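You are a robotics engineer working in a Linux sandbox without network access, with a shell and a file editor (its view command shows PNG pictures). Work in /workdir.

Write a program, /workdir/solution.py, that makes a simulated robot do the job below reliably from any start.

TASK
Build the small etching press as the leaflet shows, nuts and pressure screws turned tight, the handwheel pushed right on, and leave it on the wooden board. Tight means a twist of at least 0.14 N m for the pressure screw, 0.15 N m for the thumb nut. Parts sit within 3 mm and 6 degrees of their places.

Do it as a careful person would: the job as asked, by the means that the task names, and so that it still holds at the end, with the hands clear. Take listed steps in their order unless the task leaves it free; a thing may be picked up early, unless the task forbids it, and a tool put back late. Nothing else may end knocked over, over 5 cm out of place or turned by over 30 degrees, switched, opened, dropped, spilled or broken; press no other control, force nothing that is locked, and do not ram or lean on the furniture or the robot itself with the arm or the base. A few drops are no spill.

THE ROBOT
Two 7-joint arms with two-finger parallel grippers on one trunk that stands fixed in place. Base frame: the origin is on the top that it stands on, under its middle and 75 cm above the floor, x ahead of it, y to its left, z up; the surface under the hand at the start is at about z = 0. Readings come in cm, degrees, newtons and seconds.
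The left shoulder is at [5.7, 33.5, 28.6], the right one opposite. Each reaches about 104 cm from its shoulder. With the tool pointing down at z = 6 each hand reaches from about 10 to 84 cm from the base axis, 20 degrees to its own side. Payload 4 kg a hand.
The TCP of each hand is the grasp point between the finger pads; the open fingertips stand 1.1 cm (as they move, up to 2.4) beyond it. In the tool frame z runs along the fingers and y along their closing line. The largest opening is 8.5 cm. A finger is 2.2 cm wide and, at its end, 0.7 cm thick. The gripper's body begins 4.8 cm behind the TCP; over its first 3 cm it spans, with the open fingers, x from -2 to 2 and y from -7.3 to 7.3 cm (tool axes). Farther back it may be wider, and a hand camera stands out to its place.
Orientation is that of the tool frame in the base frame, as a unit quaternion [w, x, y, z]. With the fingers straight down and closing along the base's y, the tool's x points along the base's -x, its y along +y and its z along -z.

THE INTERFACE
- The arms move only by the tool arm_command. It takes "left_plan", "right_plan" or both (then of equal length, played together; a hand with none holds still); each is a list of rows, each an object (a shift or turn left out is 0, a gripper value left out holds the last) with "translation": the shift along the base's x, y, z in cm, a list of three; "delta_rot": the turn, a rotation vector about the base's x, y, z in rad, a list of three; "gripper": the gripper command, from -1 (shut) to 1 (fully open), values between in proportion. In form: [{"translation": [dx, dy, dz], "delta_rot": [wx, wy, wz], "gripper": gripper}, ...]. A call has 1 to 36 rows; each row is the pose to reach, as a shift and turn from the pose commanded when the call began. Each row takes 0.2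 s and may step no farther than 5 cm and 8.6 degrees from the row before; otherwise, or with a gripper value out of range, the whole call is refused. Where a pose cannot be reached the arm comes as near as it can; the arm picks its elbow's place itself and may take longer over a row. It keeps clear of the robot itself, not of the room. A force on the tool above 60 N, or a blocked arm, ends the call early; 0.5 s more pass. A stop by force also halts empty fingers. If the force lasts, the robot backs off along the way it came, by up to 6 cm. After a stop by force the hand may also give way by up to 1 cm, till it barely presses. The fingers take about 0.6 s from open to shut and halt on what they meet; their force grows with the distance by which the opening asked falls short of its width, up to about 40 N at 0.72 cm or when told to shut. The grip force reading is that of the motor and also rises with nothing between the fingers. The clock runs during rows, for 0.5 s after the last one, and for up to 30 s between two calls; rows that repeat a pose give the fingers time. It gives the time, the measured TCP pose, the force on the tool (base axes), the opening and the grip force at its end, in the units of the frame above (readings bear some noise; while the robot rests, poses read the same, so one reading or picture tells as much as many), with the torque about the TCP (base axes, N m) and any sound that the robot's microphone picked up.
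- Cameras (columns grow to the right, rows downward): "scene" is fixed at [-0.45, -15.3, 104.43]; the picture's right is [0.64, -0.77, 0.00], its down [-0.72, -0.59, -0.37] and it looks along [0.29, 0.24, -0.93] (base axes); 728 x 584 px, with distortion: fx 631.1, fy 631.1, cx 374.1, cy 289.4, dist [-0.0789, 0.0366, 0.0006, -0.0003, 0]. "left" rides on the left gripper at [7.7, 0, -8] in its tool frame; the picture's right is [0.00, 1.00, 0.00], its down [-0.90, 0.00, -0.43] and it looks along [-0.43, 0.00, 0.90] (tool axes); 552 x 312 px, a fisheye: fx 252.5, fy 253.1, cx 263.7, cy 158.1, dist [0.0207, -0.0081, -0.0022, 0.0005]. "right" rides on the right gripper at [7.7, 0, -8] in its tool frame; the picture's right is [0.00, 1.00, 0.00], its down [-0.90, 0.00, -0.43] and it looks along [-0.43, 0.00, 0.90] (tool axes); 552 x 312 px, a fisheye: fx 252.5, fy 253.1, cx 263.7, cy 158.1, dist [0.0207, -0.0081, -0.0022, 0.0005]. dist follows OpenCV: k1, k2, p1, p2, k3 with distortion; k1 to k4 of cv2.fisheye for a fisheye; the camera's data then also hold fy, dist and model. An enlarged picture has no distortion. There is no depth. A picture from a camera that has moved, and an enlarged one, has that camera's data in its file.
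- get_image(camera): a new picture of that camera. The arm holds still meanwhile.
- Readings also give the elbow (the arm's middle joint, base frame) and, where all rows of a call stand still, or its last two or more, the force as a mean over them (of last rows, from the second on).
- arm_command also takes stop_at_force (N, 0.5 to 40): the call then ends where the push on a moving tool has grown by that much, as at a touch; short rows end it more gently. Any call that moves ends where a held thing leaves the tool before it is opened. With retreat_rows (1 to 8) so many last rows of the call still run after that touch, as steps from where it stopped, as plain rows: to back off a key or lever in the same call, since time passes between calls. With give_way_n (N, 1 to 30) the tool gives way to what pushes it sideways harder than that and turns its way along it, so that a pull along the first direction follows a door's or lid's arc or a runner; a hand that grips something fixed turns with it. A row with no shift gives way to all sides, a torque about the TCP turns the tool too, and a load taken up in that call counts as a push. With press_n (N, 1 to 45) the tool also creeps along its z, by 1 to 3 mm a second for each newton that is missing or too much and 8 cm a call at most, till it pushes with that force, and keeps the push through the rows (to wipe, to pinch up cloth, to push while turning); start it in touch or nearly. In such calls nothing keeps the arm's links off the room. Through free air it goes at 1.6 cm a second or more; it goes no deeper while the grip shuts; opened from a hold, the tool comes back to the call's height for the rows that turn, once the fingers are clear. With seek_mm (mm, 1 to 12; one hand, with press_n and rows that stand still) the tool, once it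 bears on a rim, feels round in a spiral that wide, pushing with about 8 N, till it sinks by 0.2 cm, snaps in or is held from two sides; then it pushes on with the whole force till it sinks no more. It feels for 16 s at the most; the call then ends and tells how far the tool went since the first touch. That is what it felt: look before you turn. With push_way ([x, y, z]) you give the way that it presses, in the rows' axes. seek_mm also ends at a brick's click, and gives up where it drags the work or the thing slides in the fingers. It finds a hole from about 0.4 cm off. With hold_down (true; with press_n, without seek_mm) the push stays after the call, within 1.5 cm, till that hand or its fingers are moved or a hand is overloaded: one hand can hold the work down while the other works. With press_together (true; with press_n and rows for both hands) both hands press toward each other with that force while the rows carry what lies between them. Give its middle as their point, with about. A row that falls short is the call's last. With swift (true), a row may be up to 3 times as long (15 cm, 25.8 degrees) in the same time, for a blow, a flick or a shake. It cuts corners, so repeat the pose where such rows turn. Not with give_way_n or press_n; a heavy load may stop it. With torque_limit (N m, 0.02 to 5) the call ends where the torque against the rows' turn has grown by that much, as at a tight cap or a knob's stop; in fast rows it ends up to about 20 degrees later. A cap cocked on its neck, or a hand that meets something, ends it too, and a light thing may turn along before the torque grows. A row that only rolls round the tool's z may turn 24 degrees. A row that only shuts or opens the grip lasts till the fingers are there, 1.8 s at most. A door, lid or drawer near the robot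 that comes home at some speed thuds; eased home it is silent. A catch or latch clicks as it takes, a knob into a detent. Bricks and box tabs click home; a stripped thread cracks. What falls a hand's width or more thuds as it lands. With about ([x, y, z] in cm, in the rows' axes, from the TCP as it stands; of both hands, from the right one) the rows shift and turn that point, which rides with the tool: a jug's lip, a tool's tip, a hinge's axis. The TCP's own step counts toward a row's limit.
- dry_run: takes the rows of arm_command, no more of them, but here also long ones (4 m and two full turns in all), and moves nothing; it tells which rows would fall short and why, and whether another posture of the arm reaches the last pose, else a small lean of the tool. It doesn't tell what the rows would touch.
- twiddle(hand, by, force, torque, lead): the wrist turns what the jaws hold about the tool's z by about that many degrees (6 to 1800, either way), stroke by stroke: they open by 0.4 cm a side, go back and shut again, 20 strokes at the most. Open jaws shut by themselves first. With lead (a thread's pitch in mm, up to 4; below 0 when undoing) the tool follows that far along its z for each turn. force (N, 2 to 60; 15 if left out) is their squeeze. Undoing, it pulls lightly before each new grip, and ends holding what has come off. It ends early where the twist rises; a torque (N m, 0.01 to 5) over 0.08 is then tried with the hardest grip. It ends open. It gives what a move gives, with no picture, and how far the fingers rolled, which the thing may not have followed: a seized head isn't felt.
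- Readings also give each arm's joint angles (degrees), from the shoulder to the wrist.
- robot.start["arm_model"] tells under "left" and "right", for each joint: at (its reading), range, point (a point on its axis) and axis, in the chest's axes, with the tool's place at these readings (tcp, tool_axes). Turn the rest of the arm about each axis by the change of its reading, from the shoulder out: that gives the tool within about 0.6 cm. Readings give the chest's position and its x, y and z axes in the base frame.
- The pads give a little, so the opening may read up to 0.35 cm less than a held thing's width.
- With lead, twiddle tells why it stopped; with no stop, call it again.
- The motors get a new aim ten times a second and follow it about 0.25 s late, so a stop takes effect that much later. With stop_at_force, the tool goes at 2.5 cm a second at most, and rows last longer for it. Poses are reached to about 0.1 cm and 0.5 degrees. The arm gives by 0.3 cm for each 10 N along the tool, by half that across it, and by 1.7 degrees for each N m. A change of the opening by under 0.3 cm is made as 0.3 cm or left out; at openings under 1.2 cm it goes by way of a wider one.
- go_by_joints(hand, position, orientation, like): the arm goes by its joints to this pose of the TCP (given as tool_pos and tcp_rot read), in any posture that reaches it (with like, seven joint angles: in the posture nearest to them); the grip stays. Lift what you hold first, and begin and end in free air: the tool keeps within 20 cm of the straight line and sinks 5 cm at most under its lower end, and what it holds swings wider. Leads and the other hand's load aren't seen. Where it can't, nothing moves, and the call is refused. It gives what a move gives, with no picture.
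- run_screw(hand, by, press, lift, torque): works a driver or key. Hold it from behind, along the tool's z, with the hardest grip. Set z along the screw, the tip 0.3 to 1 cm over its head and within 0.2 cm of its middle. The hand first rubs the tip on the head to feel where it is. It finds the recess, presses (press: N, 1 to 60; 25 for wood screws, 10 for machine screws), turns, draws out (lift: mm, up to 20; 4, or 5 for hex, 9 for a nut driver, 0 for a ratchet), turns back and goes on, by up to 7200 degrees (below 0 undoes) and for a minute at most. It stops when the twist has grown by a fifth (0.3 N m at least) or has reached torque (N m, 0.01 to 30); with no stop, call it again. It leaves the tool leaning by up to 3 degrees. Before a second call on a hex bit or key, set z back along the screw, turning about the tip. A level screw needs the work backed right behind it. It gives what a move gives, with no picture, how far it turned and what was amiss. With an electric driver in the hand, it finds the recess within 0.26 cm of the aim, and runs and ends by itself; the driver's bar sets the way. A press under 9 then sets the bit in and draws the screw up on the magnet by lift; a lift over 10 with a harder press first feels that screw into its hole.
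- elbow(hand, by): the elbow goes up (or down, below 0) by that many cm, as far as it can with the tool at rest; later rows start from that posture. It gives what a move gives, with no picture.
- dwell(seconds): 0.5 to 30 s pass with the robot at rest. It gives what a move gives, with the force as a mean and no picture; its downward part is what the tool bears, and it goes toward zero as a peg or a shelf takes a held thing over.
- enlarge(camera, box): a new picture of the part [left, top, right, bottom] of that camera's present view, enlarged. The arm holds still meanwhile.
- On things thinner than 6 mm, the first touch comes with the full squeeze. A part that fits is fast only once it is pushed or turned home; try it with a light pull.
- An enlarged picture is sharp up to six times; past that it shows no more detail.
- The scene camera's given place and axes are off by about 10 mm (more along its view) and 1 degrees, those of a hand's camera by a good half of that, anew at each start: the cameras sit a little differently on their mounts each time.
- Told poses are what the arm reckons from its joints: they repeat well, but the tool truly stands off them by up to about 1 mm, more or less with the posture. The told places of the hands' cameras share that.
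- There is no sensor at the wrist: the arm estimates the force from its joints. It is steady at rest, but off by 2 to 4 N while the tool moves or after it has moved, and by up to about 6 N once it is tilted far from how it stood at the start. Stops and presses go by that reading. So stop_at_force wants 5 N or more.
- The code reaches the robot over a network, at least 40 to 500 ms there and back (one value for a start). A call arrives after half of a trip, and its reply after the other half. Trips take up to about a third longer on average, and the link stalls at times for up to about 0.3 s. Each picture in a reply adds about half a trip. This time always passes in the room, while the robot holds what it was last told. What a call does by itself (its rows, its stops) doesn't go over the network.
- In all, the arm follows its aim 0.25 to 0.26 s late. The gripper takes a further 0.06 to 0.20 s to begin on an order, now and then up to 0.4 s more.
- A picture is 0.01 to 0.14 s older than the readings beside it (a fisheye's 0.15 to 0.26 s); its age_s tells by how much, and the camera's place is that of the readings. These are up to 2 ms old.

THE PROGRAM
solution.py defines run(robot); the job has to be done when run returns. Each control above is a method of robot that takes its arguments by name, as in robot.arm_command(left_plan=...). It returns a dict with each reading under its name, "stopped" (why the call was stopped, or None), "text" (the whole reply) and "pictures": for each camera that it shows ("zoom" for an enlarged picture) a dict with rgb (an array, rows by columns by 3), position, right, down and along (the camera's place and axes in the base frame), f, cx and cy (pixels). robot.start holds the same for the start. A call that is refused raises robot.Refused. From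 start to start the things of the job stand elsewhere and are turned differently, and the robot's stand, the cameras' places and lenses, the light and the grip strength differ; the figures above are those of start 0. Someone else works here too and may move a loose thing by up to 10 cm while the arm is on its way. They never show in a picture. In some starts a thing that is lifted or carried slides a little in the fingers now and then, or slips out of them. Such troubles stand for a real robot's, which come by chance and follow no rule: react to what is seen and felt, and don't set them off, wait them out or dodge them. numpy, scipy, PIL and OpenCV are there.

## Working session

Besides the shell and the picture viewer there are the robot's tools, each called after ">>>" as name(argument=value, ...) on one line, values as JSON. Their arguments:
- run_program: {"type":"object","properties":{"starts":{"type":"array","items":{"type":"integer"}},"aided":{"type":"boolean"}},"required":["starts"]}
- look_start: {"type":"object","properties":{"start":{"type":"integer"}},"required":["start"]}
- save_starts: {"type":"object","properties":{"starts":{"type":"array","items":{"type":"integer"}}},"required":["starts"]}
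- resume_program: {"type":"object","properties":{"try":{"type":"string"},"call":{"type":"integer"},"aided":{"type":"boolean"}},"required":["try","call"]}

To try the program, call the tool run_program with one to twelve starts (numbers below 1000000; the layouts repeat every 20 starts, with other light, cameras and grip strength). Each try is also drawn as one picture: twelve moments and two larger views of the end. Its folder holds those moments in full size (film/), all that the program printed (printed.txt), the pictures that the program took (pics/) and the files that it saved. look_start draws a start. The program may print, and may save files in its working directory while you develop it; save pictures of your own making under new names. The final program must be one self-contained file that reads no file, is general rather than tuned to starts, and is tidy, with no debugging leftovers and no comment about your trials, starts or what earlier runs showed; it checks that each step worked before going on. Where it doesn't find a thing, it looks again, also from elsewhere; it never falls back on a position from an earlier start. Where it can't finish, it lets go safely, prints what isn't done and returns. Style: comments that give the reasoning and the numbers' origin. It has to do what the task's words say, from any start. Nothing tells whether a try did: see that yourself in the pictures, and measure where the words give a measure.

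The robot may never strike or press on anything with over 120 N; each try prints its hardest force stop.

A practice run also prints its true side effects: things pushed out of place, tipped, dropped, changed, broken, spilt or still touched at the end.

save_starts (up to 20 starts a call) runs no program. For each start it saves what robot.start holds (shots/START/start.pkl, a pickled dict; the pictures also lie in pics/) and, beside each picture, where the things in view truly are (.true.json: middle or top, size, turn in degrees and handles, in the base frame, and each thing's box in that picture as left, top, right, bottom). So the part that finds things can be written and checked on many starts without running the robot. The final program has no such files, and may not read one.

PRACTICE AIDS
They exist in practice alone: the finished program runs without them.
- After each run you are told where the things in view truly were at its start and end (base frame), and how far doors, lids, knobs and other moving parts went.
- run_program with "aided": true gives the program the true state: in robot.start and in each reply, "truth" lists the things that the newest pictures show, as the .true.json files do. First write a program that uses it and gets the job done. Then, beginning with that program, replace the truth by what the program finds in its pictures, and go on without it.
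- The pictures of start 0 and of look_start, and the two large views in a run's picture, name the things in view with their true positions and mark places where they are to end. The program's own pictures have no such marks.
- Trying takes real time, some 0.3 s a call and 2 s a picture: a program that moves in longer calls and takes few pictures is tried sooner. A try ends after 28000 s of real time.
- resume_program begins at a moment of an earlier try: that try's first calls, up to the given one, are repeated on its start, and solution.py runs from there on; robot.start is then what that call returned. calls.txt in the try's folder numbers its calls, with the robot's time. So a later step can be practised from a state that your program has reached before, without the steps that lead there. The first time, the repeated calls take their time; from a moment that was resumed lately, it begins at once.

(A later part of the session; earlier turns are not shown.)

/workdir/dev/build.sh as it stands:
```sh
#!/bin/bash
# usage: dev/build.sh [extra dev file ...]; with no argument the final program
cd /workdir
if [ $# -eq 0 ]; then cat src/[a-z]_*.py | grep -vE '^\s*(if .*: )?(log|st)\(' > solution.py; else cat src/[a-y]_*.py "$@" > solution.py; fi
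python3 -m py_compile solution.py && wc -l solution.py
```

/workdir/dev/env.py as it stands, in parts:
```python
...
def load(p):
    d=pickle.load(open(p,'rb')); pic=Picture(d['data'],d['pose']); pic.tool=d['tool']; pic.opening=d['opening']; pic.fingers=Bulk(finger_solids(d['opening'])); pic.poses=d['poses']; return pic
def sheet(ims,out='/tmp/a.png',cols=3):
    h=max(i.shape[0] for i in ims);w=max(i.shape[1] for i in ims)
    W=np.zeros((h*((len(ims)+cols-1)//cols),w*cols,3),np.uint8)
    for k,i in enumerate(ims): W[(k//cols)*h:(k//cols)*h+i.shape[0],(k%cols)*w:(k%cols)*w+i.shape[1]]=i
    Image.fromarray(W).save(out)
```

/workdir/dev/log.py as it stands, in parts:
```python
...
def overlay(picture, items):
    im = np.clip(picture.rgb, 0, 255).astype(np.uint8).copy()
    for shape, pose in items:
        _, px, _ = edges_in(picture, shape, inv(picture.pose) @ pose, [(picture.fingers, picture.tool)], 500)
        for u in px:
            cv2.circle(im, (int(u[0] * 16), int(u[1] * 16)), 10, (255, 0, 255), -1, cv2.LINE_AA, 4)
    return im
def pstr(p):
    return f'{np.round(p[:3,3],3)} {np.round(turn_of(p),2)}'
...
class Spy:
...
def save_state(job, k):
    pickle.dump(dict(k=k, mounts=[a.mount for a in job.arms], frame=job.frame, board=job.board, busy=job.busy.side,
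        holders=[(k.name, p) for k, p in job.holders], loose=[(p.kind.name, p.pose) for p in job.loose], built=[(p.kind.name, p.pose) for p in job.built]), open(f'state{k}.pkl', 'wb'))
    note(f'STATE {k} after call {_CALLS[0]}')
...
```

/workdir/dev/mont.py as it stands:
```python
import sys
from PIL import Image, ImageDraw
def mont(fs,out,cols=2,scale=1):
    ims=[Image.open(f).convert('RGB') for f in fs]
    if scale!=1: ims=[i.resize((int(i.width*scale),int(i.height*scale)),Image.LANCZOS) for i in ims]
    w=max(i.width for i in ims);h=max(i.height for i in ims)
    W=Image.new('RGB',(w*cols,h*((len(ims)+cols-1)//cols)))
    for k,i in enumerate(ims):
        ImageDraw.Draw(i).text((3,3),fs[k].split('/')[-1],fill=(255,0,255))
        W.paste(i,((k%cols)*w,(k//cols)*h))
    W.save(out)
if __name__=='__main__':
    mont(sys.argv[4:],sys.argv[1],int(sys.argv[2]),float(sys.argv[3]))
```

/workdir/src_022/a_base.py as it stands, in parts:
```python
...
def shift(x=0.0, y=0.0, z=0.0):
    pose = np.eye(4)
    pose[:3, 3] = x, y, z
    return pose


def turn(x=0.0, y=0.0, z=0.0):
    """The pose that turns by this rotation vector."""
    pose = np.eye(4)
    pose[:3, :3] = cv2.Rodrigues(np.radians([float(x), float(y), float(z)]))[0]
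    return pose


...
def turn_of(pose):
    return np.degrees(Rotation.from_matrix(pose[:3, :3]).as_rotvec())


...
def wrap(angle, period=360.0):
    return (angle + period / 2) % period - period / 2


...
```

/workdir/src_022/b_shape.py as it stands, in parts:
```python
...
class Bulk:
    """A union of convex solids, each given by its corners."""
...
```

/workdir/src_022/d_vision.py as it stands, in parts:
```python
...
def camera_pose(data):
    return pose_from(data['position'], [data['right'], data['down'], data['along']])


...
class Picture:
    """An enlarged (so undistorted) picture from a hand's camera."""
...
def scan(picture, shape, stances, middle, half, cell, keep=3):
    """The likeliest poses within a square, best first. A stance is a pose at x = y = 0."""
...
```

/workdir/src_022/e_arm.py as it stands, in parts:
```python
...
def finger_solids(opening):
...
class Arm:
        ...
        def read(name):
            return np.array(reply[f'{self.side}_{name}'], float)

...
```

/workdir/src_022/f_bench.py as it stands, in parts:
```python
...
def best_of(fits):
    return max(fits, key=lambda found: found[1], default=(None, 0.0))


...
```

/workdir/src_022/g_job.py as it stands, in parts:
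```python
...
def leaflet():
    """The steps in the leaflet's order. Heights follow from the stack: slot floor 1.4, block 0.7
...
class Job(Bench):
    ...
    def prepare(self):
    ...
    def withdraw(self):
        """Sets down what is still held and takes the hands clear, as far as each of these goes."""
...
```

View /tmp/m.png

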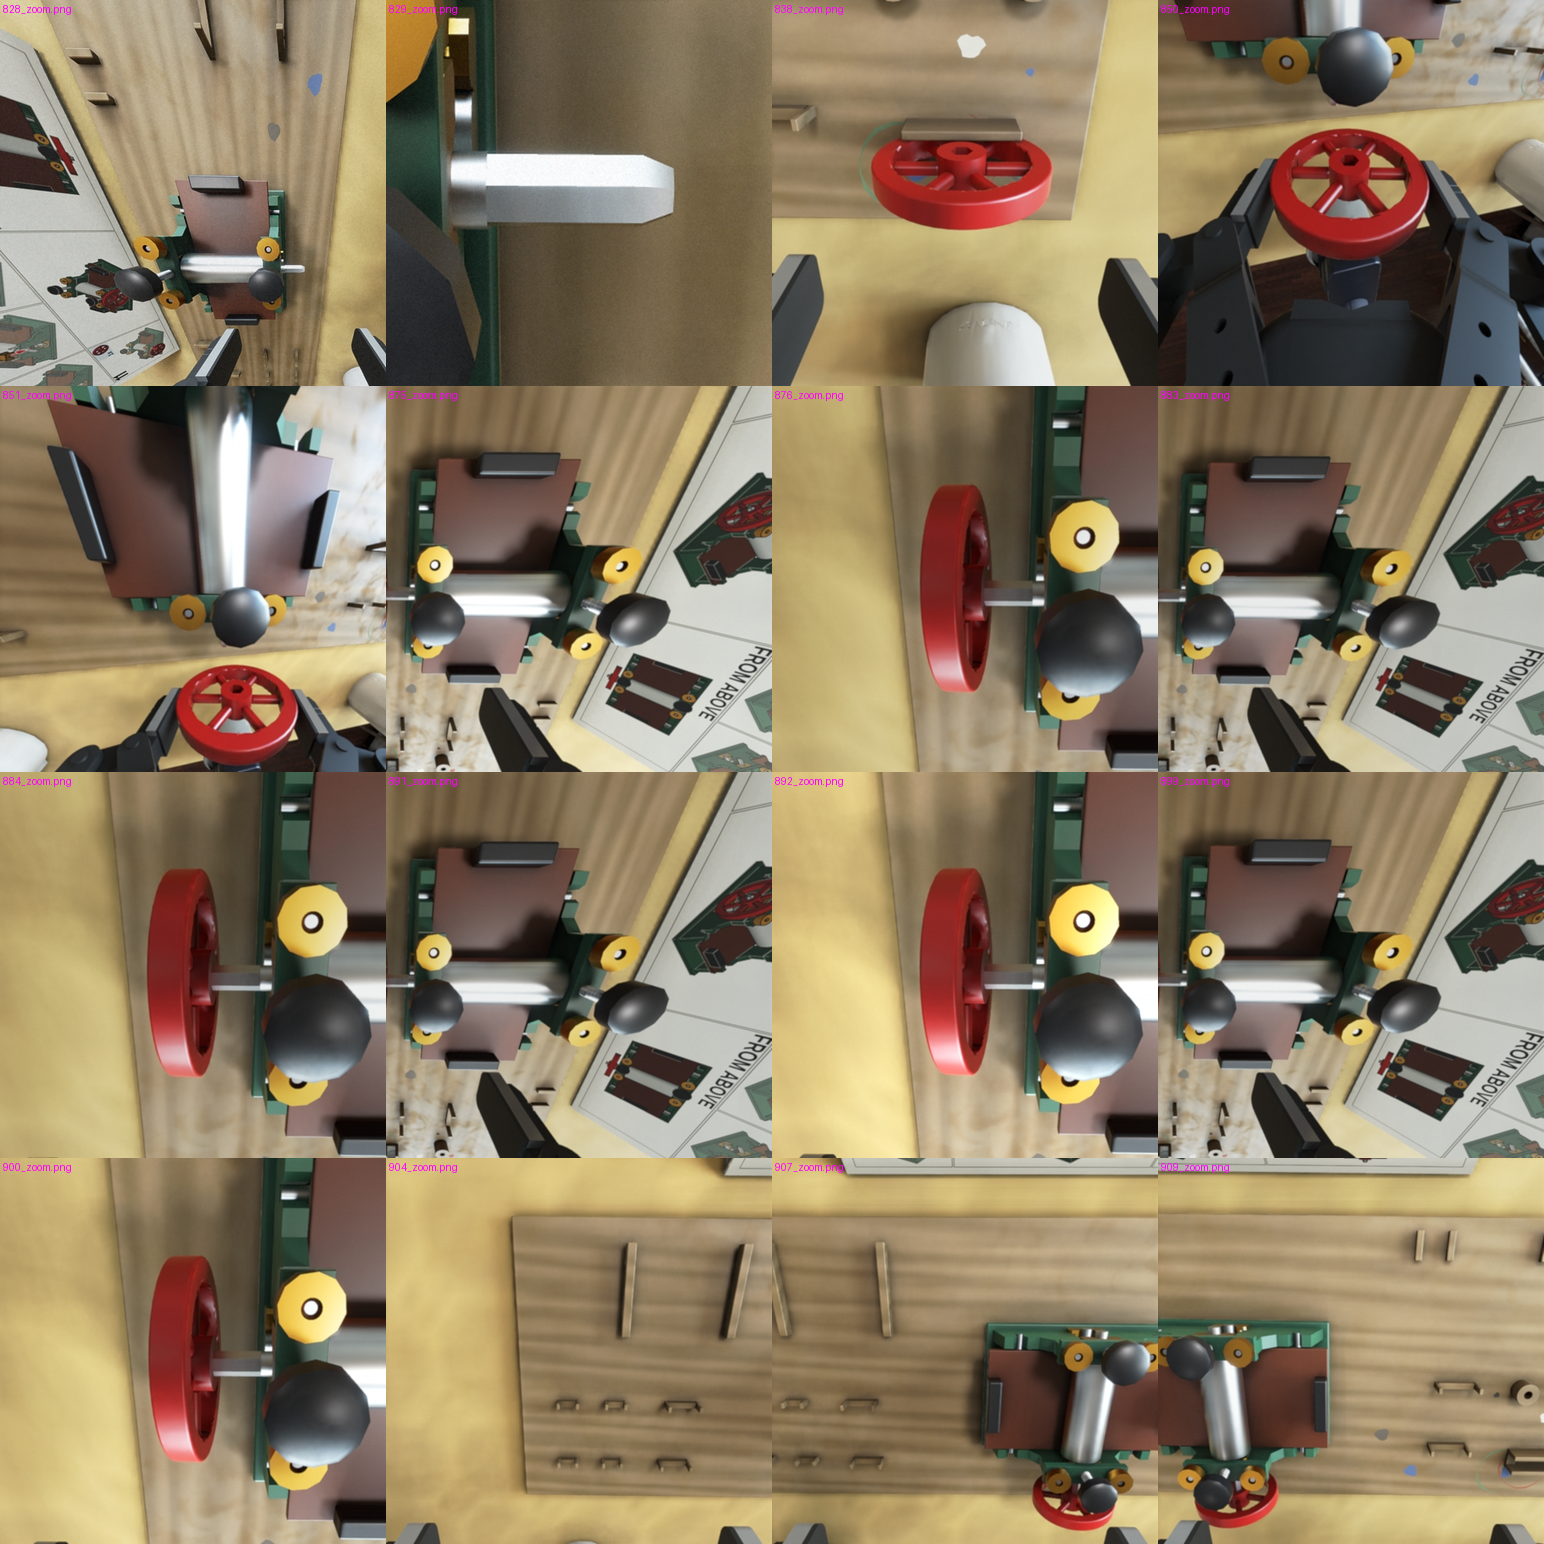

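```bash
cd /workdir; cat dev/env.py; for s in 62 81; do echo == $s; n=$(grep twiddle runs/022_start$s/calls.txt | tail -1 | cut -d' ' -f1); sed -n "$n,$((n+95))p" runs/022_start$s/calls.txt | sed 's/arm_command/ac/; s/ s / /' | paste - - - - - - - -; done; for s in 62 81; do ls runs/022_start$s/pics | grep png | sort -n | awk -F_ '$1>660 && $1<960{printf "%s ", $1}'; echo; done
```

```text
import pickle,time,glob,sys,os,json
for _f in sorted(glob.glob('/workdir/src/[a-y]_*.py')): exec(compile(open(_f).read(),_f,'exec'))
np.set_printoptions(suppress=True,linewidth=170,precision=3)
class FakeRobot:
    class Refused(Exception): pass
    def __init__(s,n): s.start=pickle.load(open(f'/workdir/shots/{n}/start.pkl','rb'))
exec(compile(open('/workdir/dev/log.py').read(),'log.py','exec'))
def load(p):
    d=pickle.load(open(p,'rb')); pic=Picture(d['data'],d['pose']); pic.tool=d['tool']; pic.opening=d['opening']; pic.fingers=Bulk(finger_solids(d['opening'])); pic.poses=d['poses']; return pic
def sheet(ims,out='/tmp/a.png',cols=3):
    h=max(i.shape[0] for i in ims);w=max(i.shape[1] for i in ims)
    W=np.zeros((h*((len(ims)+cols-1)//cols),w*cols,3),np.uint8)
    for k,i in enumerate(ims): W[(k//cols)*h:(k//cols)*h+i.shape[0],(k%cols)*w:(k%cols)*w+i.shape[1]]=i
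    Image.fromarray(W).save(out)
== 62
629 2319.1 twiddle	630 2320.7 ac	631 2322.1 ac	632 2323.7 ac	633 2325.3 ac	634 2325.4 enlarge	635 2325.6 enlarge	636 2327.1 ac
637 2328.5 ac	638 2330.8 elbow	639 2331.8 ac	640 2333.0 ac	641 2333.1 enlarge	642 2333.3 enlarge	643 2335.5 ac	644 2340.5 ac
645 2342.4 elbow	646 2343.4 ac	647 2344.8 ac	648 2344.9 enlarge	649 2347.2 ac	650 2348.2 ac	651 2349.2 ac	652 2351.2 ac
653 2352.8 ac	654 2354.1 ac	655 2355.9 ac	656 2358.3 ac	657 2359.9 elbow	658 2361.0 ac	659 2362.4 ac	660 2362.5 enlarge
661 2363.7 enlarge	662 2364.9 ac	663 2365.9 ac	664 2367.0 ac	665 2367.9 ac	666 2368.9 ac	667 2373.3 ac	668 2375.7 go_by_joints
669 2376.7 ac	670 2381.0 ac	671 2383.6 ac	672 2387.2 ac	673 2404.0 ac	674 2406.3 ac	675 2407.7 ac	676 2409.3 ac
677 2413.6 ac	678 2416.8 go_by_joints	679 2418.6 ac	680 2419.8 ac	681 2421.6 ac	682 2423.1 ac	683 2427.0 ac	684 2428.0 elbow
685 2429.0 ac	686 2430.2 ac	687 2430.3 enlarge	688 2430.5 enlarge	689 2432.5 ac	690 2437.8 ac	691 2440.4 elbow	692 2441.4 ac
693 2442.6 ac	694 2442.7 enlarge	695 2442.9 enlarge	696 2444.9 ac	697 2445.9 ac	698 2447.5 elbow	699 2448.5 ac	700 2449.7 ac
701 2449.8 enlarge	702 2450.0 enlarge	703 2451.9 ac	704 2457.3 ac	705 2458.3 elbow	706 2459.3 ac	707 2460.5 ac	708 2460.6 enlarge
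709 2460.8 enlarge	710 2462.8 ac	711 2466.0 ac	712 2472.1 go_by_joints	713 2472.2 enlarge	714 2475.0 ac	715 2476.9 go_by_joints	716 2477.0 enlarge
717 2481.2 ac	718 2485.1 go_by_joints	719 2488.9 ac	720 2492.7 go_by_joints	721 2492.7 enlarge	722 2494.9 ac	723 2496.8 go_by_joints	724 2496.8 enlarge
== 81
733 2487.2 twiddle	734 2487.4 enlarge	735 2489.2 ac	736 2490.7 ac	737 2492.3 ac	738 2494.2 ac	739 2494.3 enlarge	740 2494.7 enlarge
741 2496.2 ac	742 2497.6 ac	743 2500.6 go_by_joints	744 2501.9 ac	745 2502.1 enlarge	746 2502.4 enlarge	747 2504.6 ac	748 2509.5 ac
749 2511.6 go_by_joints	750 2513.1 ac	751 2513.2 enlarge	752 2515.7 ac	753 2516.7 ac	754 2518.6 ac	755 2520.8 ac	756 2522.3 ac
757 2524.2 ac	758 2526.7 ac	759 2528.1 ac	760 2528.3 enlarge	761 2529.6 enlarge	762 2531.0 ac	763 2532.1 ac	764 2533.2 ac
765 2534.2 ac	766 2535.3 ac	767 2539.6 ac	768 2542.4 go_by_joints	769 2543.4 ac	770 2547.9 ac	771 2550.6 ac	772 2554.2 ac
773 2555.7 ac	774 2557.4 ac	775 2562.4 ac	776 2565.7 go_by_joints	777 2567.6 ac	778 2568.8 ac	779 2570.7 ac	780 2572.2 ac
781 2576.1 ac	782 2577.4 ac	783 2577.6 enlarge	784 2577.9 enlarge	785 2580.0 ac	786 2583.3 ac	787 2584.6 ac	788 2588.7 ac
789 2593.7 ac	790 2596.2 go_by_joints	791 2597.3 ac	792 2601.7 ac	793 2604.3 ac	794 2610.4 ac	795 2611.7 ac	796 2613.2 ac
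797 2614.9 ac	798 2620.0 ac	799 2623.2 go_by_joints	800 2625.1 ac	801 2626.4 ac	802 2629.9 ac	803 2631.1 ac	804 2631.3 enlarge
805 2631.8 enlarge	806 2633.9 ac	807 2639.4 ac	808 2640.7 ac	809 2641.0 enlarge	810 2641.6 enlarge	811 2642.5 enlarge	812 2644.6 ac
813 2645.6 ac	814 2646.9 ac	815 2647.1 enlarge	816 2647.6 enlarge	817 2649.8 ac	818 2653.3 ac	819 2654.6 ac	820 2658.7 ac
821 2663.7 ac	822 2666.9 go_by_joints	823 2668.0 ac	824 2672.5 ac	825 2674.8 ac	826 2681.0 ac	827 2682.5 ac	828 2683.8 ac
664 665 666 675 678 682 686 689 692 699 700 707 708 715 728 729 756 757 765 766 773 774 781 782 786 789 794 797 805 809 812 817 820 822 824 830 833 841 847 850 855 858 860 862 867 869 878 884 887 892 895 897 899 904 907 910 914 917 923 926 928 930 935 937 940 943 946 951 953 956 
664 670 671 675 684 685 692 695 701 704 707 713 714 719 720 727 738 739 740 746 750 753 756 759 764 765 770 781 782 783 791 795 800 805 808 813 814 819 820 826 835 836 858 859 879 880 884 885 886 891 892 912 913 917 918 923 924 928 929 933 936 941 944 946 948 954 957 
```

```bash
cd /workdir/runs; a=022_start62/pics; b=022_start81/pics; python3 /workdir/dev/mont.py /tmp/m.png 4 0.7 $a/708_zoom.png $a/728_zoom.png $a/757_zoom.png $a/766_zoom.png $b/820_zoom.png $b/835_zoom.png $b/858_zoom.png $b/859_zoom.png $b/880_zoom.png $b/886_zoom.png $b/892_zoom.png $b/913_zoom.png $b/918_zoom.png $b/924_zoom.png $b/929_zoom.png $a/774_zoom.png
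```

```text
(no output)
```

View /tmp/m.png

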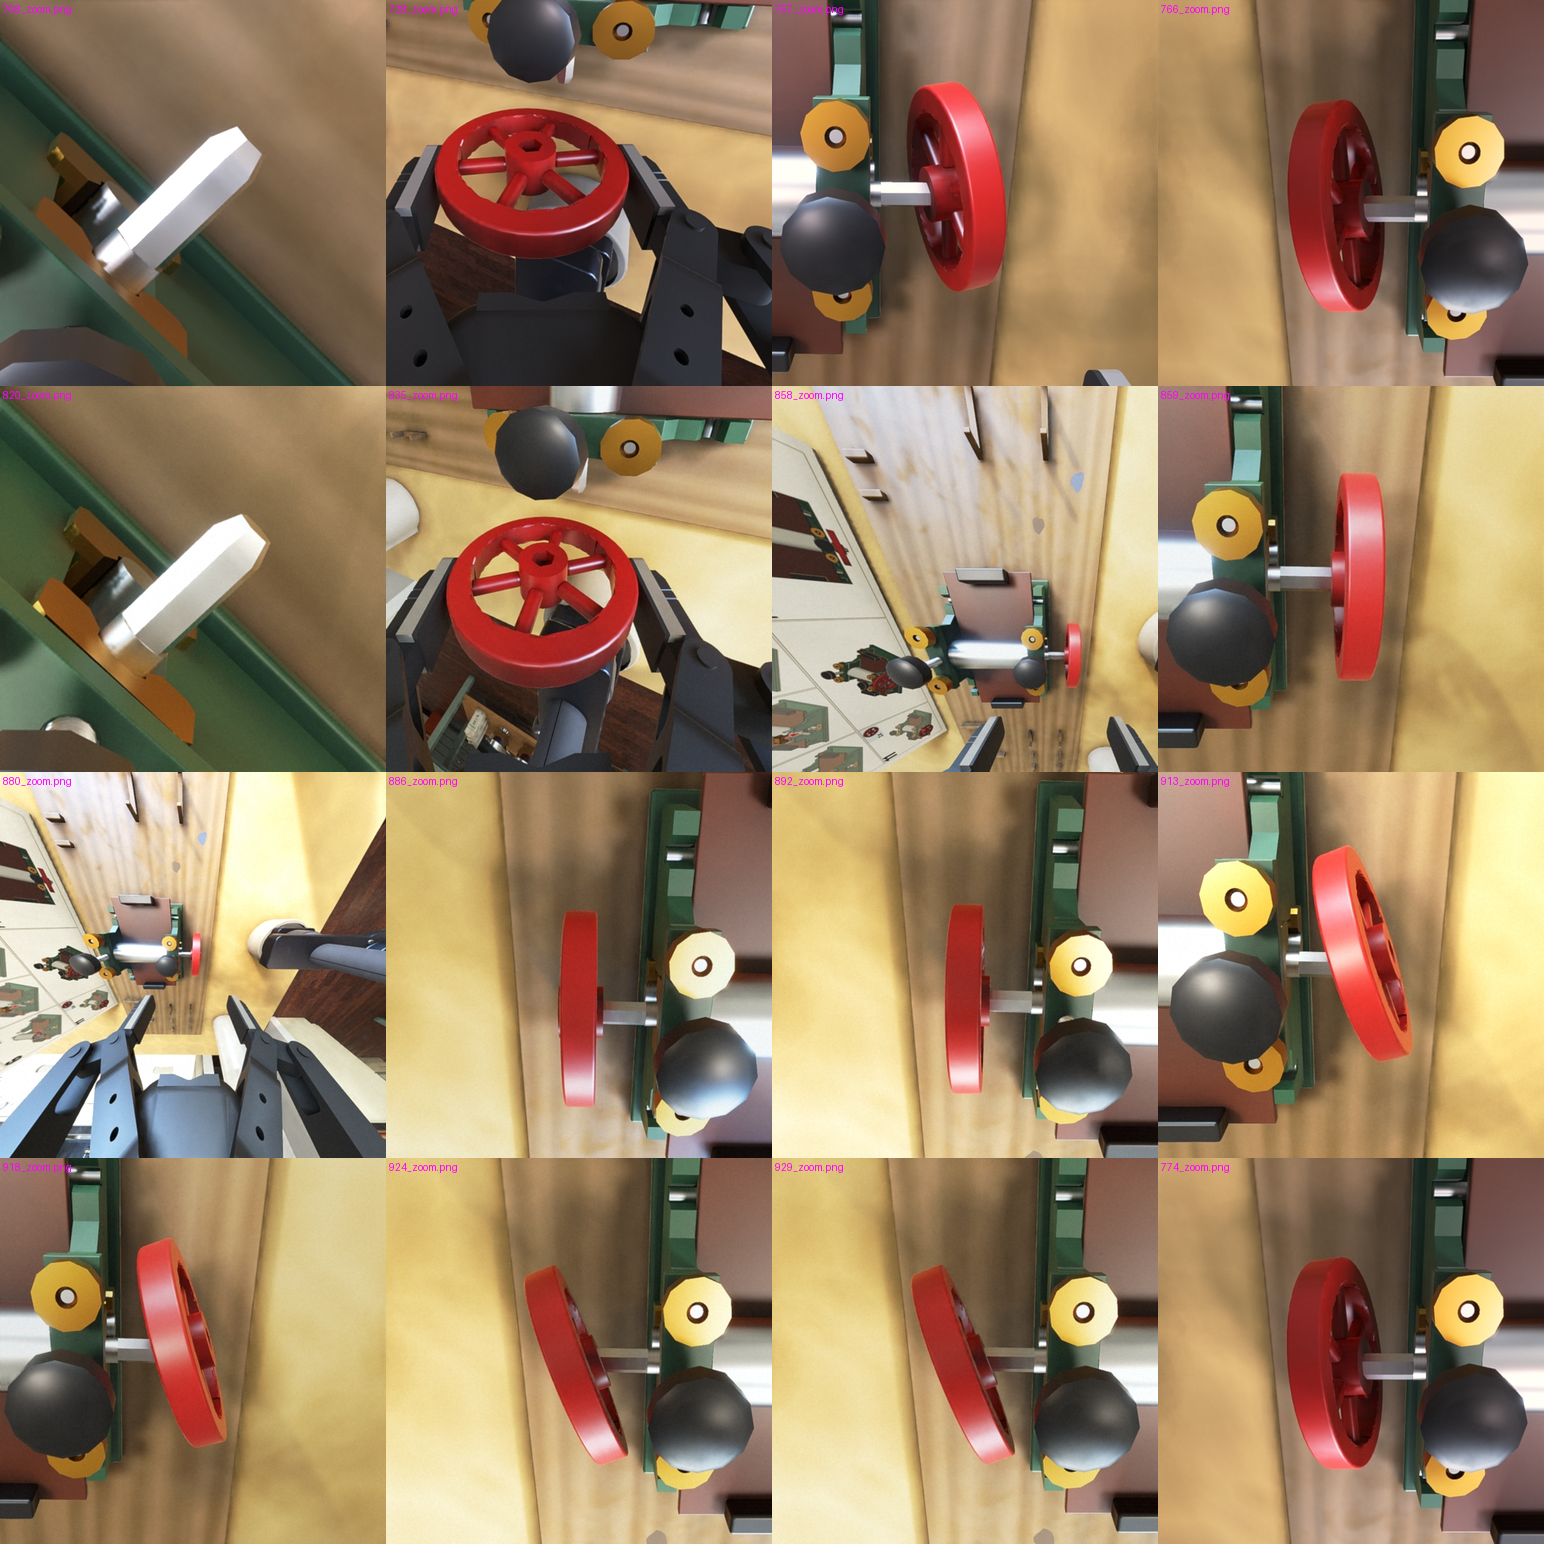

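```bash
cd /workdir; cat > dev/t_wheel.py <<'E'
exec(open('/workdir/dev/env.py').read())
def raw(run, n):
    d = json.load(open(f'/workdir/runs/{run}/pics/{n:03d}_zoom.json')); d['rgb'] = np.array(Image.open(f'/workdir/runs/{run}/pics/{n:03d}_zoom.png').convert('RGB'))
    p = Picture(d, camera_pose(d)); p.tool = shift(z=500); p.fingers = Bulk(finger_solids(8.5)); p.opening = 8.5
    return p
BUILT = [s.part for s in leaflet()[:-1]]
def frame_of(p, near):
    st_ = [shift(z=BOARD + z) @ turn(z=y) for y in (-2, 0, 2) for z in np.arange(-1.5, 1.6, .5)]
    out = []
    for _, g in scan(p, FRAME, st_, near, 2.5, 0.14, keep=4):
        for reach in (0.7, 0.3):
            g, m = fit(FRAME, p, g, [1, 1, 1, 2, 2, 2], reach, [(b.shape, g @ b.pose) for b in BUILT])
        out.append((g, m))
    return best_of(out)
def hexfit(p, fr):
    ax = fr @ shift(z=6.4); th = [(FRAME, fr)] + [(b.shape, fr @ b.pose) for b in BUILT if b.shape is not UPPER_ROLLER]
    res = [fit(HEX_END, p, ax @ turn(x=a), [.1, .1, .05, 10, .1, .1], 0.15, th, ax @ shift(-8)) for a in (0, -20, 20, -10, 10, 30)]
    return res
def wheelfit(p, fr):
    th = [(FRAME, fr)] + [(b.shape, fr @ b.pose) for b in BUILT]
    res = []
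    for d in (0, 1.4, 1.8):
      for t, y in ((0, 0), (-8, 0), (-15, 0), (-15, 6), (0, 20), (0, -20)):
        for ph in (-25, -10, 5, 20):
            g = fr @ shift(-7.7 - d, 0, 6.4) @ turn(y=t) @ turn(z=y) @ turn(x=ph)
            res.append(fit(WHEEL, p, g, [.2, .2, .2, 8, 5, 5], 0.3, th))
    return best_of(res)
if __name__ == '__main__':
    ims = []
    for run, near, hx, wh in (('022_start62', (27, 1.1), 708, (757, 766)), ('022_start72', (32, 1.1), 829, (876,)), ('022_start81', (27, 1.1), 820, (859, 886, 913))):
        fr, m = frame_of(raw(run, hx - 1), near); p = raw(run, hx)
        r = hexfit(p, fr); print(run, 'frame', round(m, 2), 'hex', [(round(wrap(turn_of(inv(fr) @ g)[0], 60), 1), round(mm, 2)) for g, mm in r])
        ims.append(overlay(p, [(HEX_END, best_of(r)[0])]))
        for w in wh:
            fr, m = frame_of(raw(run, w - 1), near); p = raw(run, w); g, mm = wheelfit(p, fr)
            print('   wheel', w, round(m, 2), pstr(inv(fr) @ g), round(mm, 2)); ims.append(overlay(p, [(WHEEL, g)]))
    sheet(ims, '/tmp/a.png', 3)
E
OMP_NUM_THREADS=1 python3 dev/t_wheel.py; for d in runs/020_start*; do echo $d $(grep ' hex ' $d/log.txt | tail -1 | sed 's/.*\] 0\./0./' | cut -c1-60); done
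```

```text
022_start62 frame 0.86 hex [(np.float64(-15.8), 0.79), (np.float64(-15.8), 0.79), (np.float64(-15.9), 0.78), (np.float64(-15.8), 0.79), (np.float64(-15.7), 0.78), (np.float64(-15.8), 0.79)]
   wheel 757 0.87 [-9.496 -0.074  6.186] [ -9.03 -13.87   6.64] 0.89
   wheel 766 0.9 [-9.484 -0.083  6.179] [ -9.39 -13.93   6.57] 0.89
022_start72 frame 0.89 hex [(np.float64(-12.7), 0.94), (np.float64(-12.8), 0.93), (np.float64(-12.8), 0.91), (np.float64(-12.7), 0.94), (np.float64(-12.7), 0.94), (np.float64(-12.8), 0.92)]
   wheel 876 0.87 [-9.483 -0.062  6.348] [-11.34  -6.49   0.7 ] 0.9
022_start81 frame 0.87 hex [(np.float64(-16.1), 0.8), (np.float64(-16.2), 0.8), (np.float64(-16.3), 0.8), (np.float64(-16.2), 0.8), (np.float64(-7.6), 0.98), (np.float64(-16.2), 0.8)]
   wheel 859 0.82 [-9.716  0.041  6.492] [-8.64  0.19  0.36] 0.89
   wheel 886 0.56 [-8.069  0.181  6.429] [-9.64  4.07 -3.88] 0.38
   wheel 913 0.44 [-8.924  0.021  6.388] [ 5.21  0.6  18.13] 0.36
runs/020_start50 0.888 [0.059 0.043 6.402] [-7.71 -0.01 -0.01] -> v098_hex
runs/020_start51 0.889 [-0.073 -0.052 6.423] [ 7.49 -0.01 0.03] -> v094_hex
runs/020_start52 0.970 [-0.001 0.011 6.385] [-11.11 0.02 -0.03] -> v104_
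runs/020_start53 0.881 [ 0.01 -0. 6.42] [-13.32 0.02 -0.04] -> v097_hex
runs/020_start54 0.974 [-0.033 0.003 6.409] [48.85 0. -0.03] -> v100_hex
runs/020_start55 0.792 [-0.051 -0.004 6.408] [-13.92 0.02 -0.03] -> v094_
runs/020_start56 0.973 [0.003 0.019 6.398] [-12.51 0.01 -0.02] -> v093_hex
runs/020_start57 0.767 [0.003 0.016 6.367] [-14.51 0.02 -0.04] -> v090_hex
runs/020_start58 0.979 [0.009 0.004 6.375] [-11.79 0.01 -0.01] -> v093_hex
runs/020_start59 0.771 [0.002 0.01 6.37 ] [-16.11 0.01 -0.01] -> v087_hex
runs/020_start61 0.959 [-0.026 -0.002 6.427] [-7.58 -0.02 0.04] -> v147_hex
runs/020_start69 0.963 [-0.017 0.016 6.405] [47.7 0. -0.02] -> v091_hex
```

View /tmp/a.png

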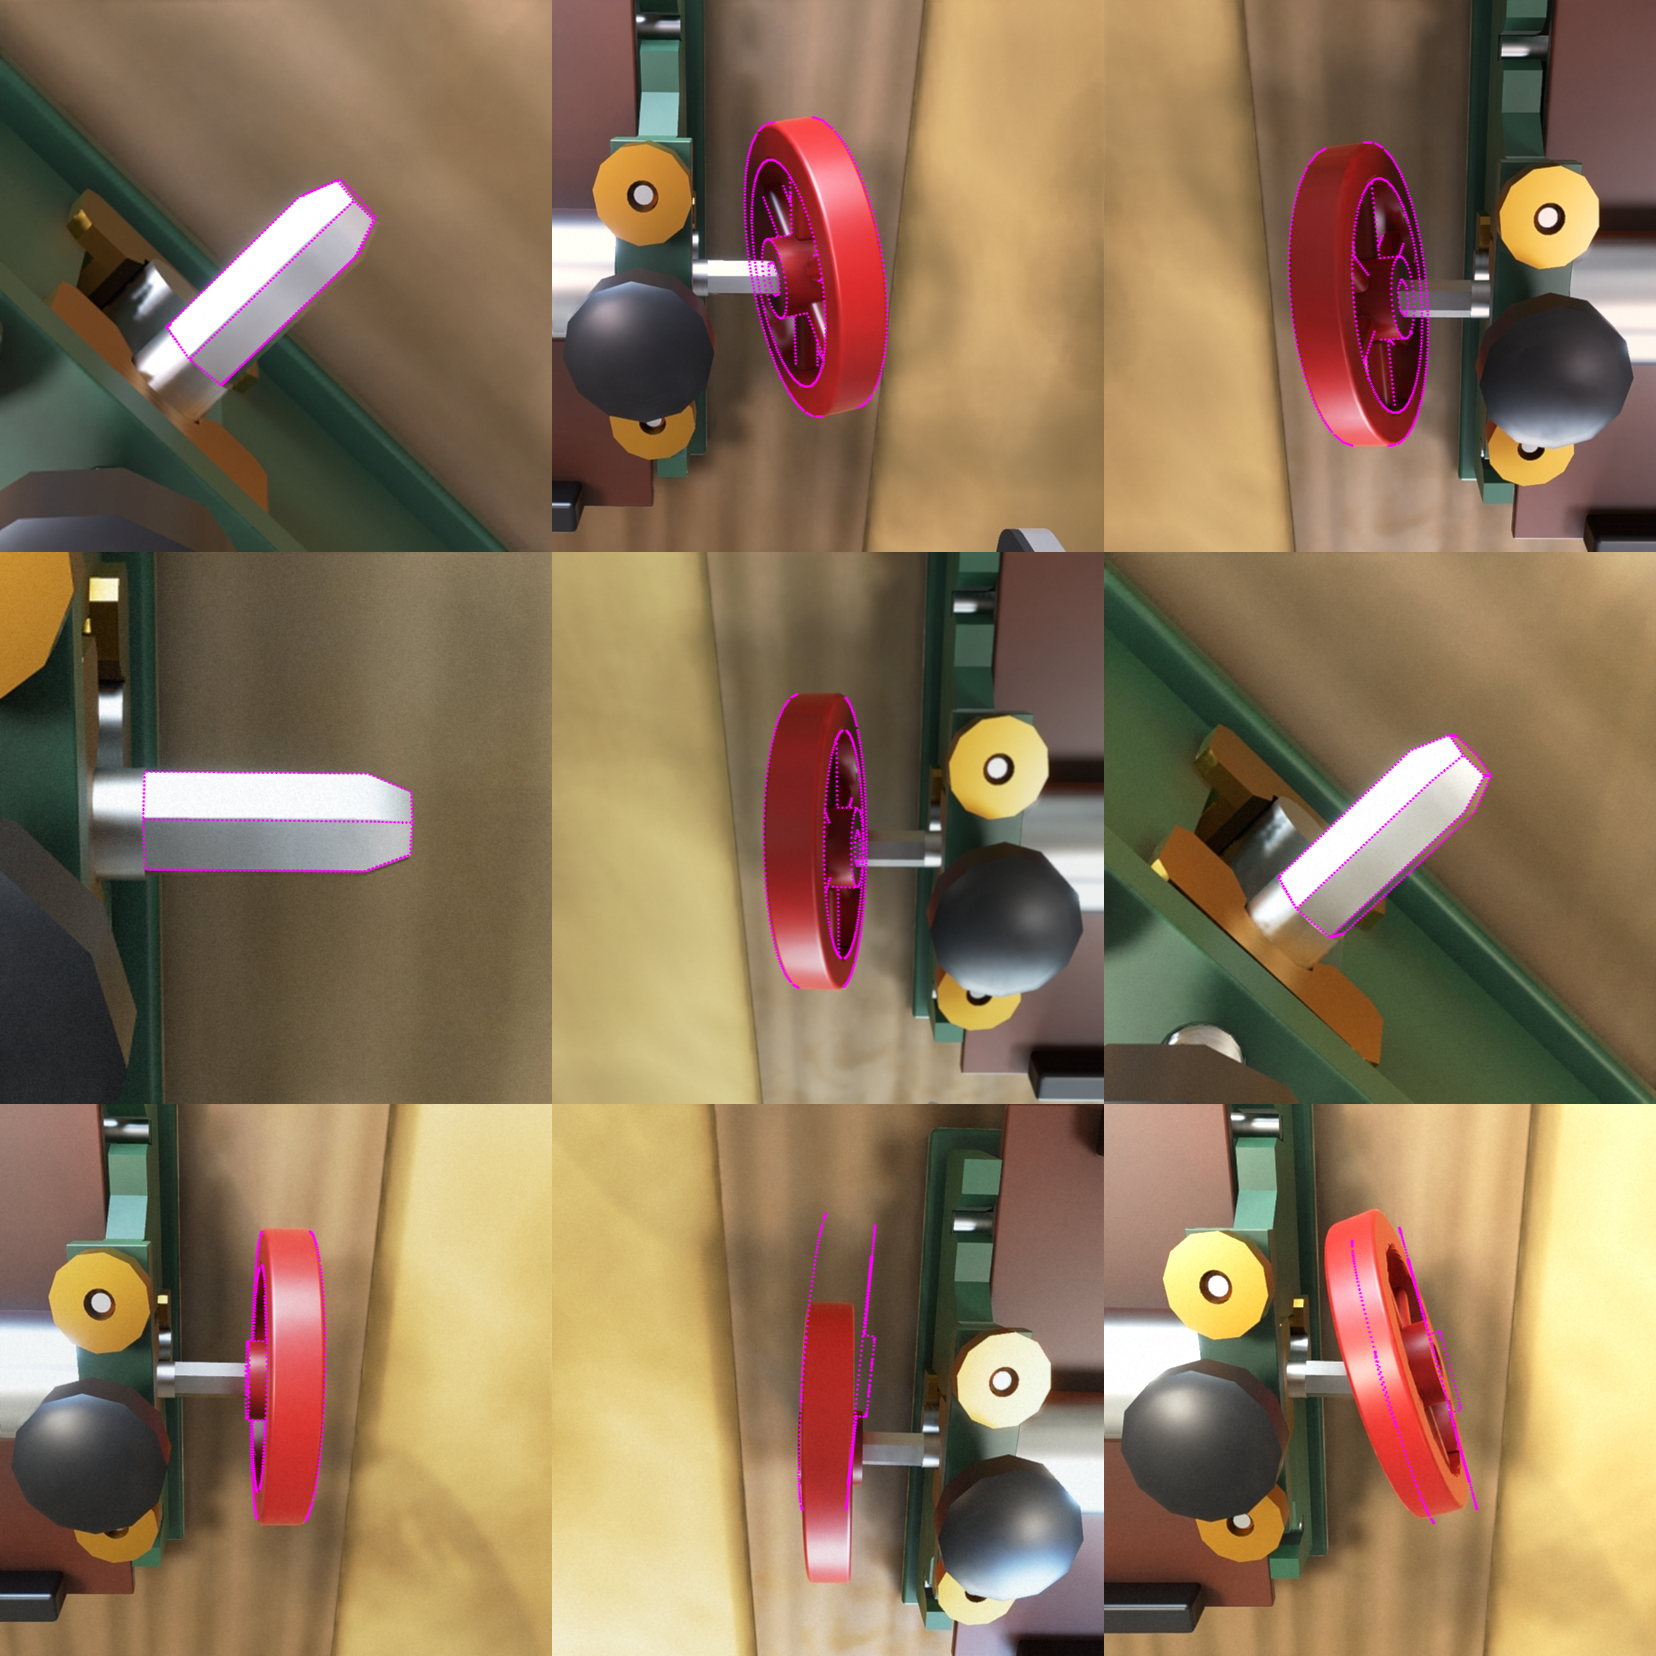

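```bash
cd /workdir; cat > dev/x_12.py <<'E'
def run(robot):
    job = Job(Spy(robot)); job.prepare(); save_state(job, 0); job.withdraw()
E
dev/build.sh dev/log.py dev/x_12.py; ls runs/022_start63/film; grep -c . runs/022_start63/calls.txt; ls runs/022_start63/pics | grep png | sort -n | awk -F_ '$1>340 && $1<480{printf "%s ", $1}'
```

```text
1814 solution.py
00_0s.png
01_55s.png
02_105s.png
03_183s.png
04_259s.png
05_364s.png
06_560s.png
07_776s.png
08_1085s.png
09_1275s.png
10_1527s.png
11_1727s.png
605
346 356 357 374 375 379 389 391 394 399 403 413 414 424 425 432 435 437 442 447 450 452 457 462 465 467 472 477 
```

>>> save_starts(starts=[62,63,72,81])

```text
shots/62: start.pkl, pics/000_scene.true.json, pics/000_right.true.json, pics/000_left.true.json
shots/63: start.pkl, pics/000_scene.true.json, pics/000_right.true.json, pics/000_left.true.json
shots/72: start.pkl, pics/000_scene.true.json, pics/000_right.true.json, pics/000_left.true.json
shots/81: start.pkl, pics/000_scene.true.json, pics/000_right.true.json, pics/000_left.true.json
```

>>> run_program(starts=[62,63,72,81], aided=true)

```text
start 62: the program ran to its end; ended at 167 s after 59 calls; force stops 0; side effects: none; picture: runs/024_start62/film.png
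truly, at the start (base frame, cm): small press frame middle [26.8, 1.1, 5.8], turned -90.0 degrees; wooden board top [27.8, 1.1, 0.0], turned -90.0 degrees; bearing block middle [17.8, 15.6, 1.7], turned -90.0 degrees; bearing block middle [17.8, -13.4, 1.7], turned 90.0 degrees; guide roller middle [21.8, 30.1, 2.4], turned -90.0 degrees; bearing block middle [24.8, 15.6, 1.7], turned -90.0 degrees; bearing block middle [24.8, -13.4, 1.7], turned 90.0 degrees; guide roller middle [21.8, 35.1, 2.4], turned -90.0 degrees; lower roller middle [21.8, 23.1, 3.0], turned -90.0 degrees; upper roller middle [22.6, -20.9, 3.4], turned -90.0 degrees; press bed middle [36.3, 24.6, 3.2], turned -90.0 degrees; handwheel middle [18.8, -30.9, 4.9], turned -90.0 degrees; press bridge middle [40.0, -17.3, 2.0], turned -90.0 degrees; press bridge middle [40.0, -28.5, 2.0], turned -90.0 degrees; pressure screw middle [26.8, -27.9, 3.3], turned -90.0 degrees; thumb nut middle [41.1, -10.5, 1.6], turned 174.0 degrees
truly, at the end (base frame, cm): small press frame middle [26.8, 1.1, 5.8], turned -90.0 degrees; wooden board top [27.8, 1.1, 0.0], turned -90.0 degrees; bearing block middle [17.8, 15.6, 1.7], turned -90.0 degrees; bearing block middle [17.8, -13.4, 1.7], turned 90.0 degrees; guide roller middle [21.8, 30.1, 2.4], turned -90.0 degrees; bearing block middle [24.8, 15.6, 1.7], turned -90.0 degrees; bearing block middle [24.8, -13.4, 1.7], turned 90.0 degrees; guide roller middle [21.8, 35.1, 2.4], turned -90.0 degrees; lower roller middle [21.8, 23.1, 3.0], turned -90.0 degrees; upper roller middle [22.6, -20.9, 3.4], turned -90.0 degrees; press bed middle [36.3, 24.6, 3.2], turned -90.0 degrees; handwheel middle [18.8, -30.9, 4.9], turned -90.0 degrees; press bridge middle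 [40.0, -17.3, 2.0], turned -90.0 degrees; press bridge middle [40.0, -28.5, 2.0], turned -90.0 degrees; pressure screw middle [26.8, -27.9, 3.3], turned -90.0 degrees; thumb nut middle [41.1, -10.5, 1.6], turned 174.0 degrees

start 63: the program ran to its end; ended at 175 s after 59 calls; force stops 0; side effects: none; picture: runs/024_start63/film.png
truly, at the start (base frame, cm): small press frame middle [31.8, 1.1, 5.8], turned -90.0 degrees; wooden board top [32.8, 1.1, 0.0], turned -90.0 degrees; bearing block middle [22.8, 15.6, 1.7], turned -90.0 degrees; bearing block middle [22.8, -13.4, 1.7], turned 90.0 degrees; guide roller middle [26.8, 30.1, 2.4], turned -90.0 degrees; bearing block middle [34.3, -13.6, 1.7], turned 180.0 degrees; bearing block middle [29.8, -13.4, 1.7], turned 90.0 degrees; guide roller middle [26.8, 35.1, 2.4], turned -90.0 degrees; lower roller middle [26.8, 23.1, 3.0], turned -90.0 degrees; upper roller middle [27.6, -20.9, 3.4], turned -90.0 degrees; press bed middle [41.3, 24.6, 3.2], turned -90.0 degrees; handwheel middle [23.8, -30.9, 4.9], turned -90.0 degrees; press bridge middle [45.0, -17.3, 2.0], turned -90.0 degrees; press bridge middle [45.0, -28.5, 2.0], turned -90.0 degrees; pressure screw middle [31.8, -27.9, 3.3], turned -90.0 degrees; thumb nut middle [40.0, -14.4, 1.6], turned -90.0 degrees
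truly, at the end (base frame, cm): small press frame middle [31.8, 1.1, 5.8], turned -90.0 degrees; wooden board top [32.8, 1.1, 0.0], turned -90.0 degrees; bearing block middle [22.8, 15.6, 1.7], turned -90.0 degrees; bearing block middle [22.8, -13.4, 1.7], turned 90.0 degrees; guide roller middle [26.8, 30.1, 2.4], turned -90.0 degrees; bearing block middle [34.3, -13.6, 1.7], turned 180.0 degrees; bearing block middle [29.8, -13.4, 1.7], turned 90.0 degrees; guide roller middle [26.8, 35.1, 2.4], turned -90.0 degrees; lower roller middle [26.8, 23.1, 3.0], turned -90.0 degrees; upper roller middle [27.6, -20.9, 3.4], turned -90.0 degrees; press bed middle [41.3, 24.6, 3.2], turned -90.0 degrees; handwheel middle [23.8, -30.9, 4.9], turned -90.0 degrees; press bridge middle [45.0, -17.3, 2.0], turned -90.0 degrees; press bridge middle [45.0, -28.5, 2.0], turned -90.0 degrees; pressure screw middle [31.8, -27.9, 3.3], turned -90.0 degrees; thumb nut middle [40.0, -14.4, 1.6], turned -90.0 degrees

start 72: the program ran to its end; ended at 172 s after 58 calls; force stops 0; side effects: none; picture: runs/024_start72/film.png
truly, at the start (base frame, cm): small press frame middle [31.8, 1.1, 5.8], turned -90.0 degrees; wooden board top [32.8, 1.1, 0.0], turned -90.0 degrees; bearing block middle [22.8, 15.6, 1.7], turned -90.0 degrees; bearing block middle [22.8, -13.4, 1.7], turned 90.0 degrees; guide roller middle [26.8, 30.1, 2.4], turned -90.0 degrees; bearing block middle [29.8, 15.6, 1.7], turned -90.0 degrees; bearing block middle [29.8, -13.4, 1.7], turned 90.0 degrees; guide roller middle [26.8, 35.1, 2.4], turned -90.0 degrees; lower roller middle [26.8, 23.1, 3.0], turned -90.0 degrees; upper roller middle [27.6, -20.9, 3.4], turned -90.0 degrees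; press bed middle [41.3, 24.6, 3.2], turned -90.0 degrees; handwheel middle [23.8, -30.9, 4.9], turned -90.0 degrees; press bridge middle [45.0, -17.3, 2.0], turned -90.0 degrees; press bridge middle [45.0, -28.5, 2.0], turned -90.0 degrees; pressure screw middle [31.8, -27.9, 3.3], turned -90.0 degrees; thumb nut middle [40.0, -14.4, 1.6], turned -90.0 degrees
truly, at the end (base frame, cm): small press frame middle [31.8, 1.1, 5.8], turned -90.0 degrees; wooden board top [32.8, 1.1, 0.0], turned -90.0 degrees; bearing block middle [22.8, 15.6, 1.7], turned -90.0 degrees; bearing block middle [22.8, -13.4, 1.7], turned 90.0 degrees; guide roller middle [26.8, 30.1, 2.4], turned -90.0 degrees; bearing block middle [29.8, 15.6, 1.7], turned -90.0 degrees; bearing block middle [29.8, -13.4, 1.7], turned 90.0 degrees; guide roller middle [26.8, 35.1, 2.4], turned -90.0 degrees; lower roller middle [26.8, 23.1, 3.0], turned -90.0 degrees; upper roller middle [27.6, -20.9, 3.4], turned -90.0 degrees; press bed middle [41.3, 24.6, 3.2], turned -90.0 degrees; handwheel middle [23.8, -30.9, 4.9], turned -90.0 degrees; press bridge middle [45.0, -17.3, 2.0], turned -90.0 degrees; press bridge middle [45.0, -28.5, 2.0], turned -90.0 degrees; pressure screw middle [31.8, -27.9, 3.3], turned -90.0 degrees; thumb nut middle [40.0, -14.4, 1.6], turned -90.0 degrees

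start 81: the program ran to its end; ended at 177 s after 61 calls; force stops 0; side effects: none; picture: runs/024_start81/film.png
truly, at the start (base frame, cm): small press frame middle [26.8, 1.1, 5.8], turned -90.0 degrees; wooden board top [27.8, 1.1, 0.0], turned -90.0 degrees; bearing block middle [17.8, 15.6, 1.7], turned -90.0 degrees; bearing block middle [17.8, -13.4, 1.7], turned 90.0 degrees; guide roller middle [21.8, 30.1, 2.4], turned -90.0 degrees; bearing block middle [24.8, 15.6, 1.7], turned -90.0 degrees; bearing block middle [24.8, -13.4, 1.7], turned 90.0 degrees; guide roller middle [21.8, 35.1, 2.4], turned -90.0 degrees; lower roller middle [21.8, 23.1, 3.0], turned -90.0 degrees; upper roller middle [22.6, -20.9, 3.4], turned -90.0 degrees; press bed middle [36.3, 24.6, 3.2], turned -90.0 degrees; handwheel middle [18.8, -30.9, 4.9], turned -90.0 degrees; press bridge middle [40.0, -17.3, 2.0], turned -90.0 degrees; press bridge middle [40.0, -28.5, 2.0], turned -90.0 degrees; pressure screw middle [26.8, -27.9, 3.3], turned -90.0 degrees; thumb nut middle [33.6, -12.3, 1.6], turned 33.0 degrees
truly, at the end (base frame, cm): small press frame middle [26.8, 1.1, 5.8], turned -90.0 degrees; wooden board top [27.8, 1.1, 0.0], turned -90.0 degrees; bearing block middle [17.8, 15.6, 1.7], turned -90.0 degrees; bearing block middle [17.8, -13.4, 1.7], turned 90.0 degrees; guide roller middle [21.8, 30.1, 2.4], turned -90.0 degrees; bearing block middle [24.8, 15.6, 1.7], turned -90.0 degrees; bearing block middle [24.8, -13.4, 1.7], turned 90.0 degrees; guide roller middle [21.8, 35.1, 2.4], turned -90.0 degrees; lower roller middle [21.8, 23.1, 3.0], turned -90.0 degrees; upper roller middle [22.6, -20.9, 3.4], turned -90.0 degrees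; press bed middle [36.3, 24.6, 3.2], turned -90.0 degrees; handwheel middle [18.8, -30.9, 4.9], turned -90.0 degrees; press bridge middle [40.0, -17.3, 2.0], turned -90.0 degrees; press bridge middle [40.0, -28.5, 2.0], turned -90.0 degrees; pressure screw middle [26.8, -27.9, 3.3], turned -90.0 degrees; thumb nut middle [33.6, -12.3, 1.6], turned 33.0 degrees
```

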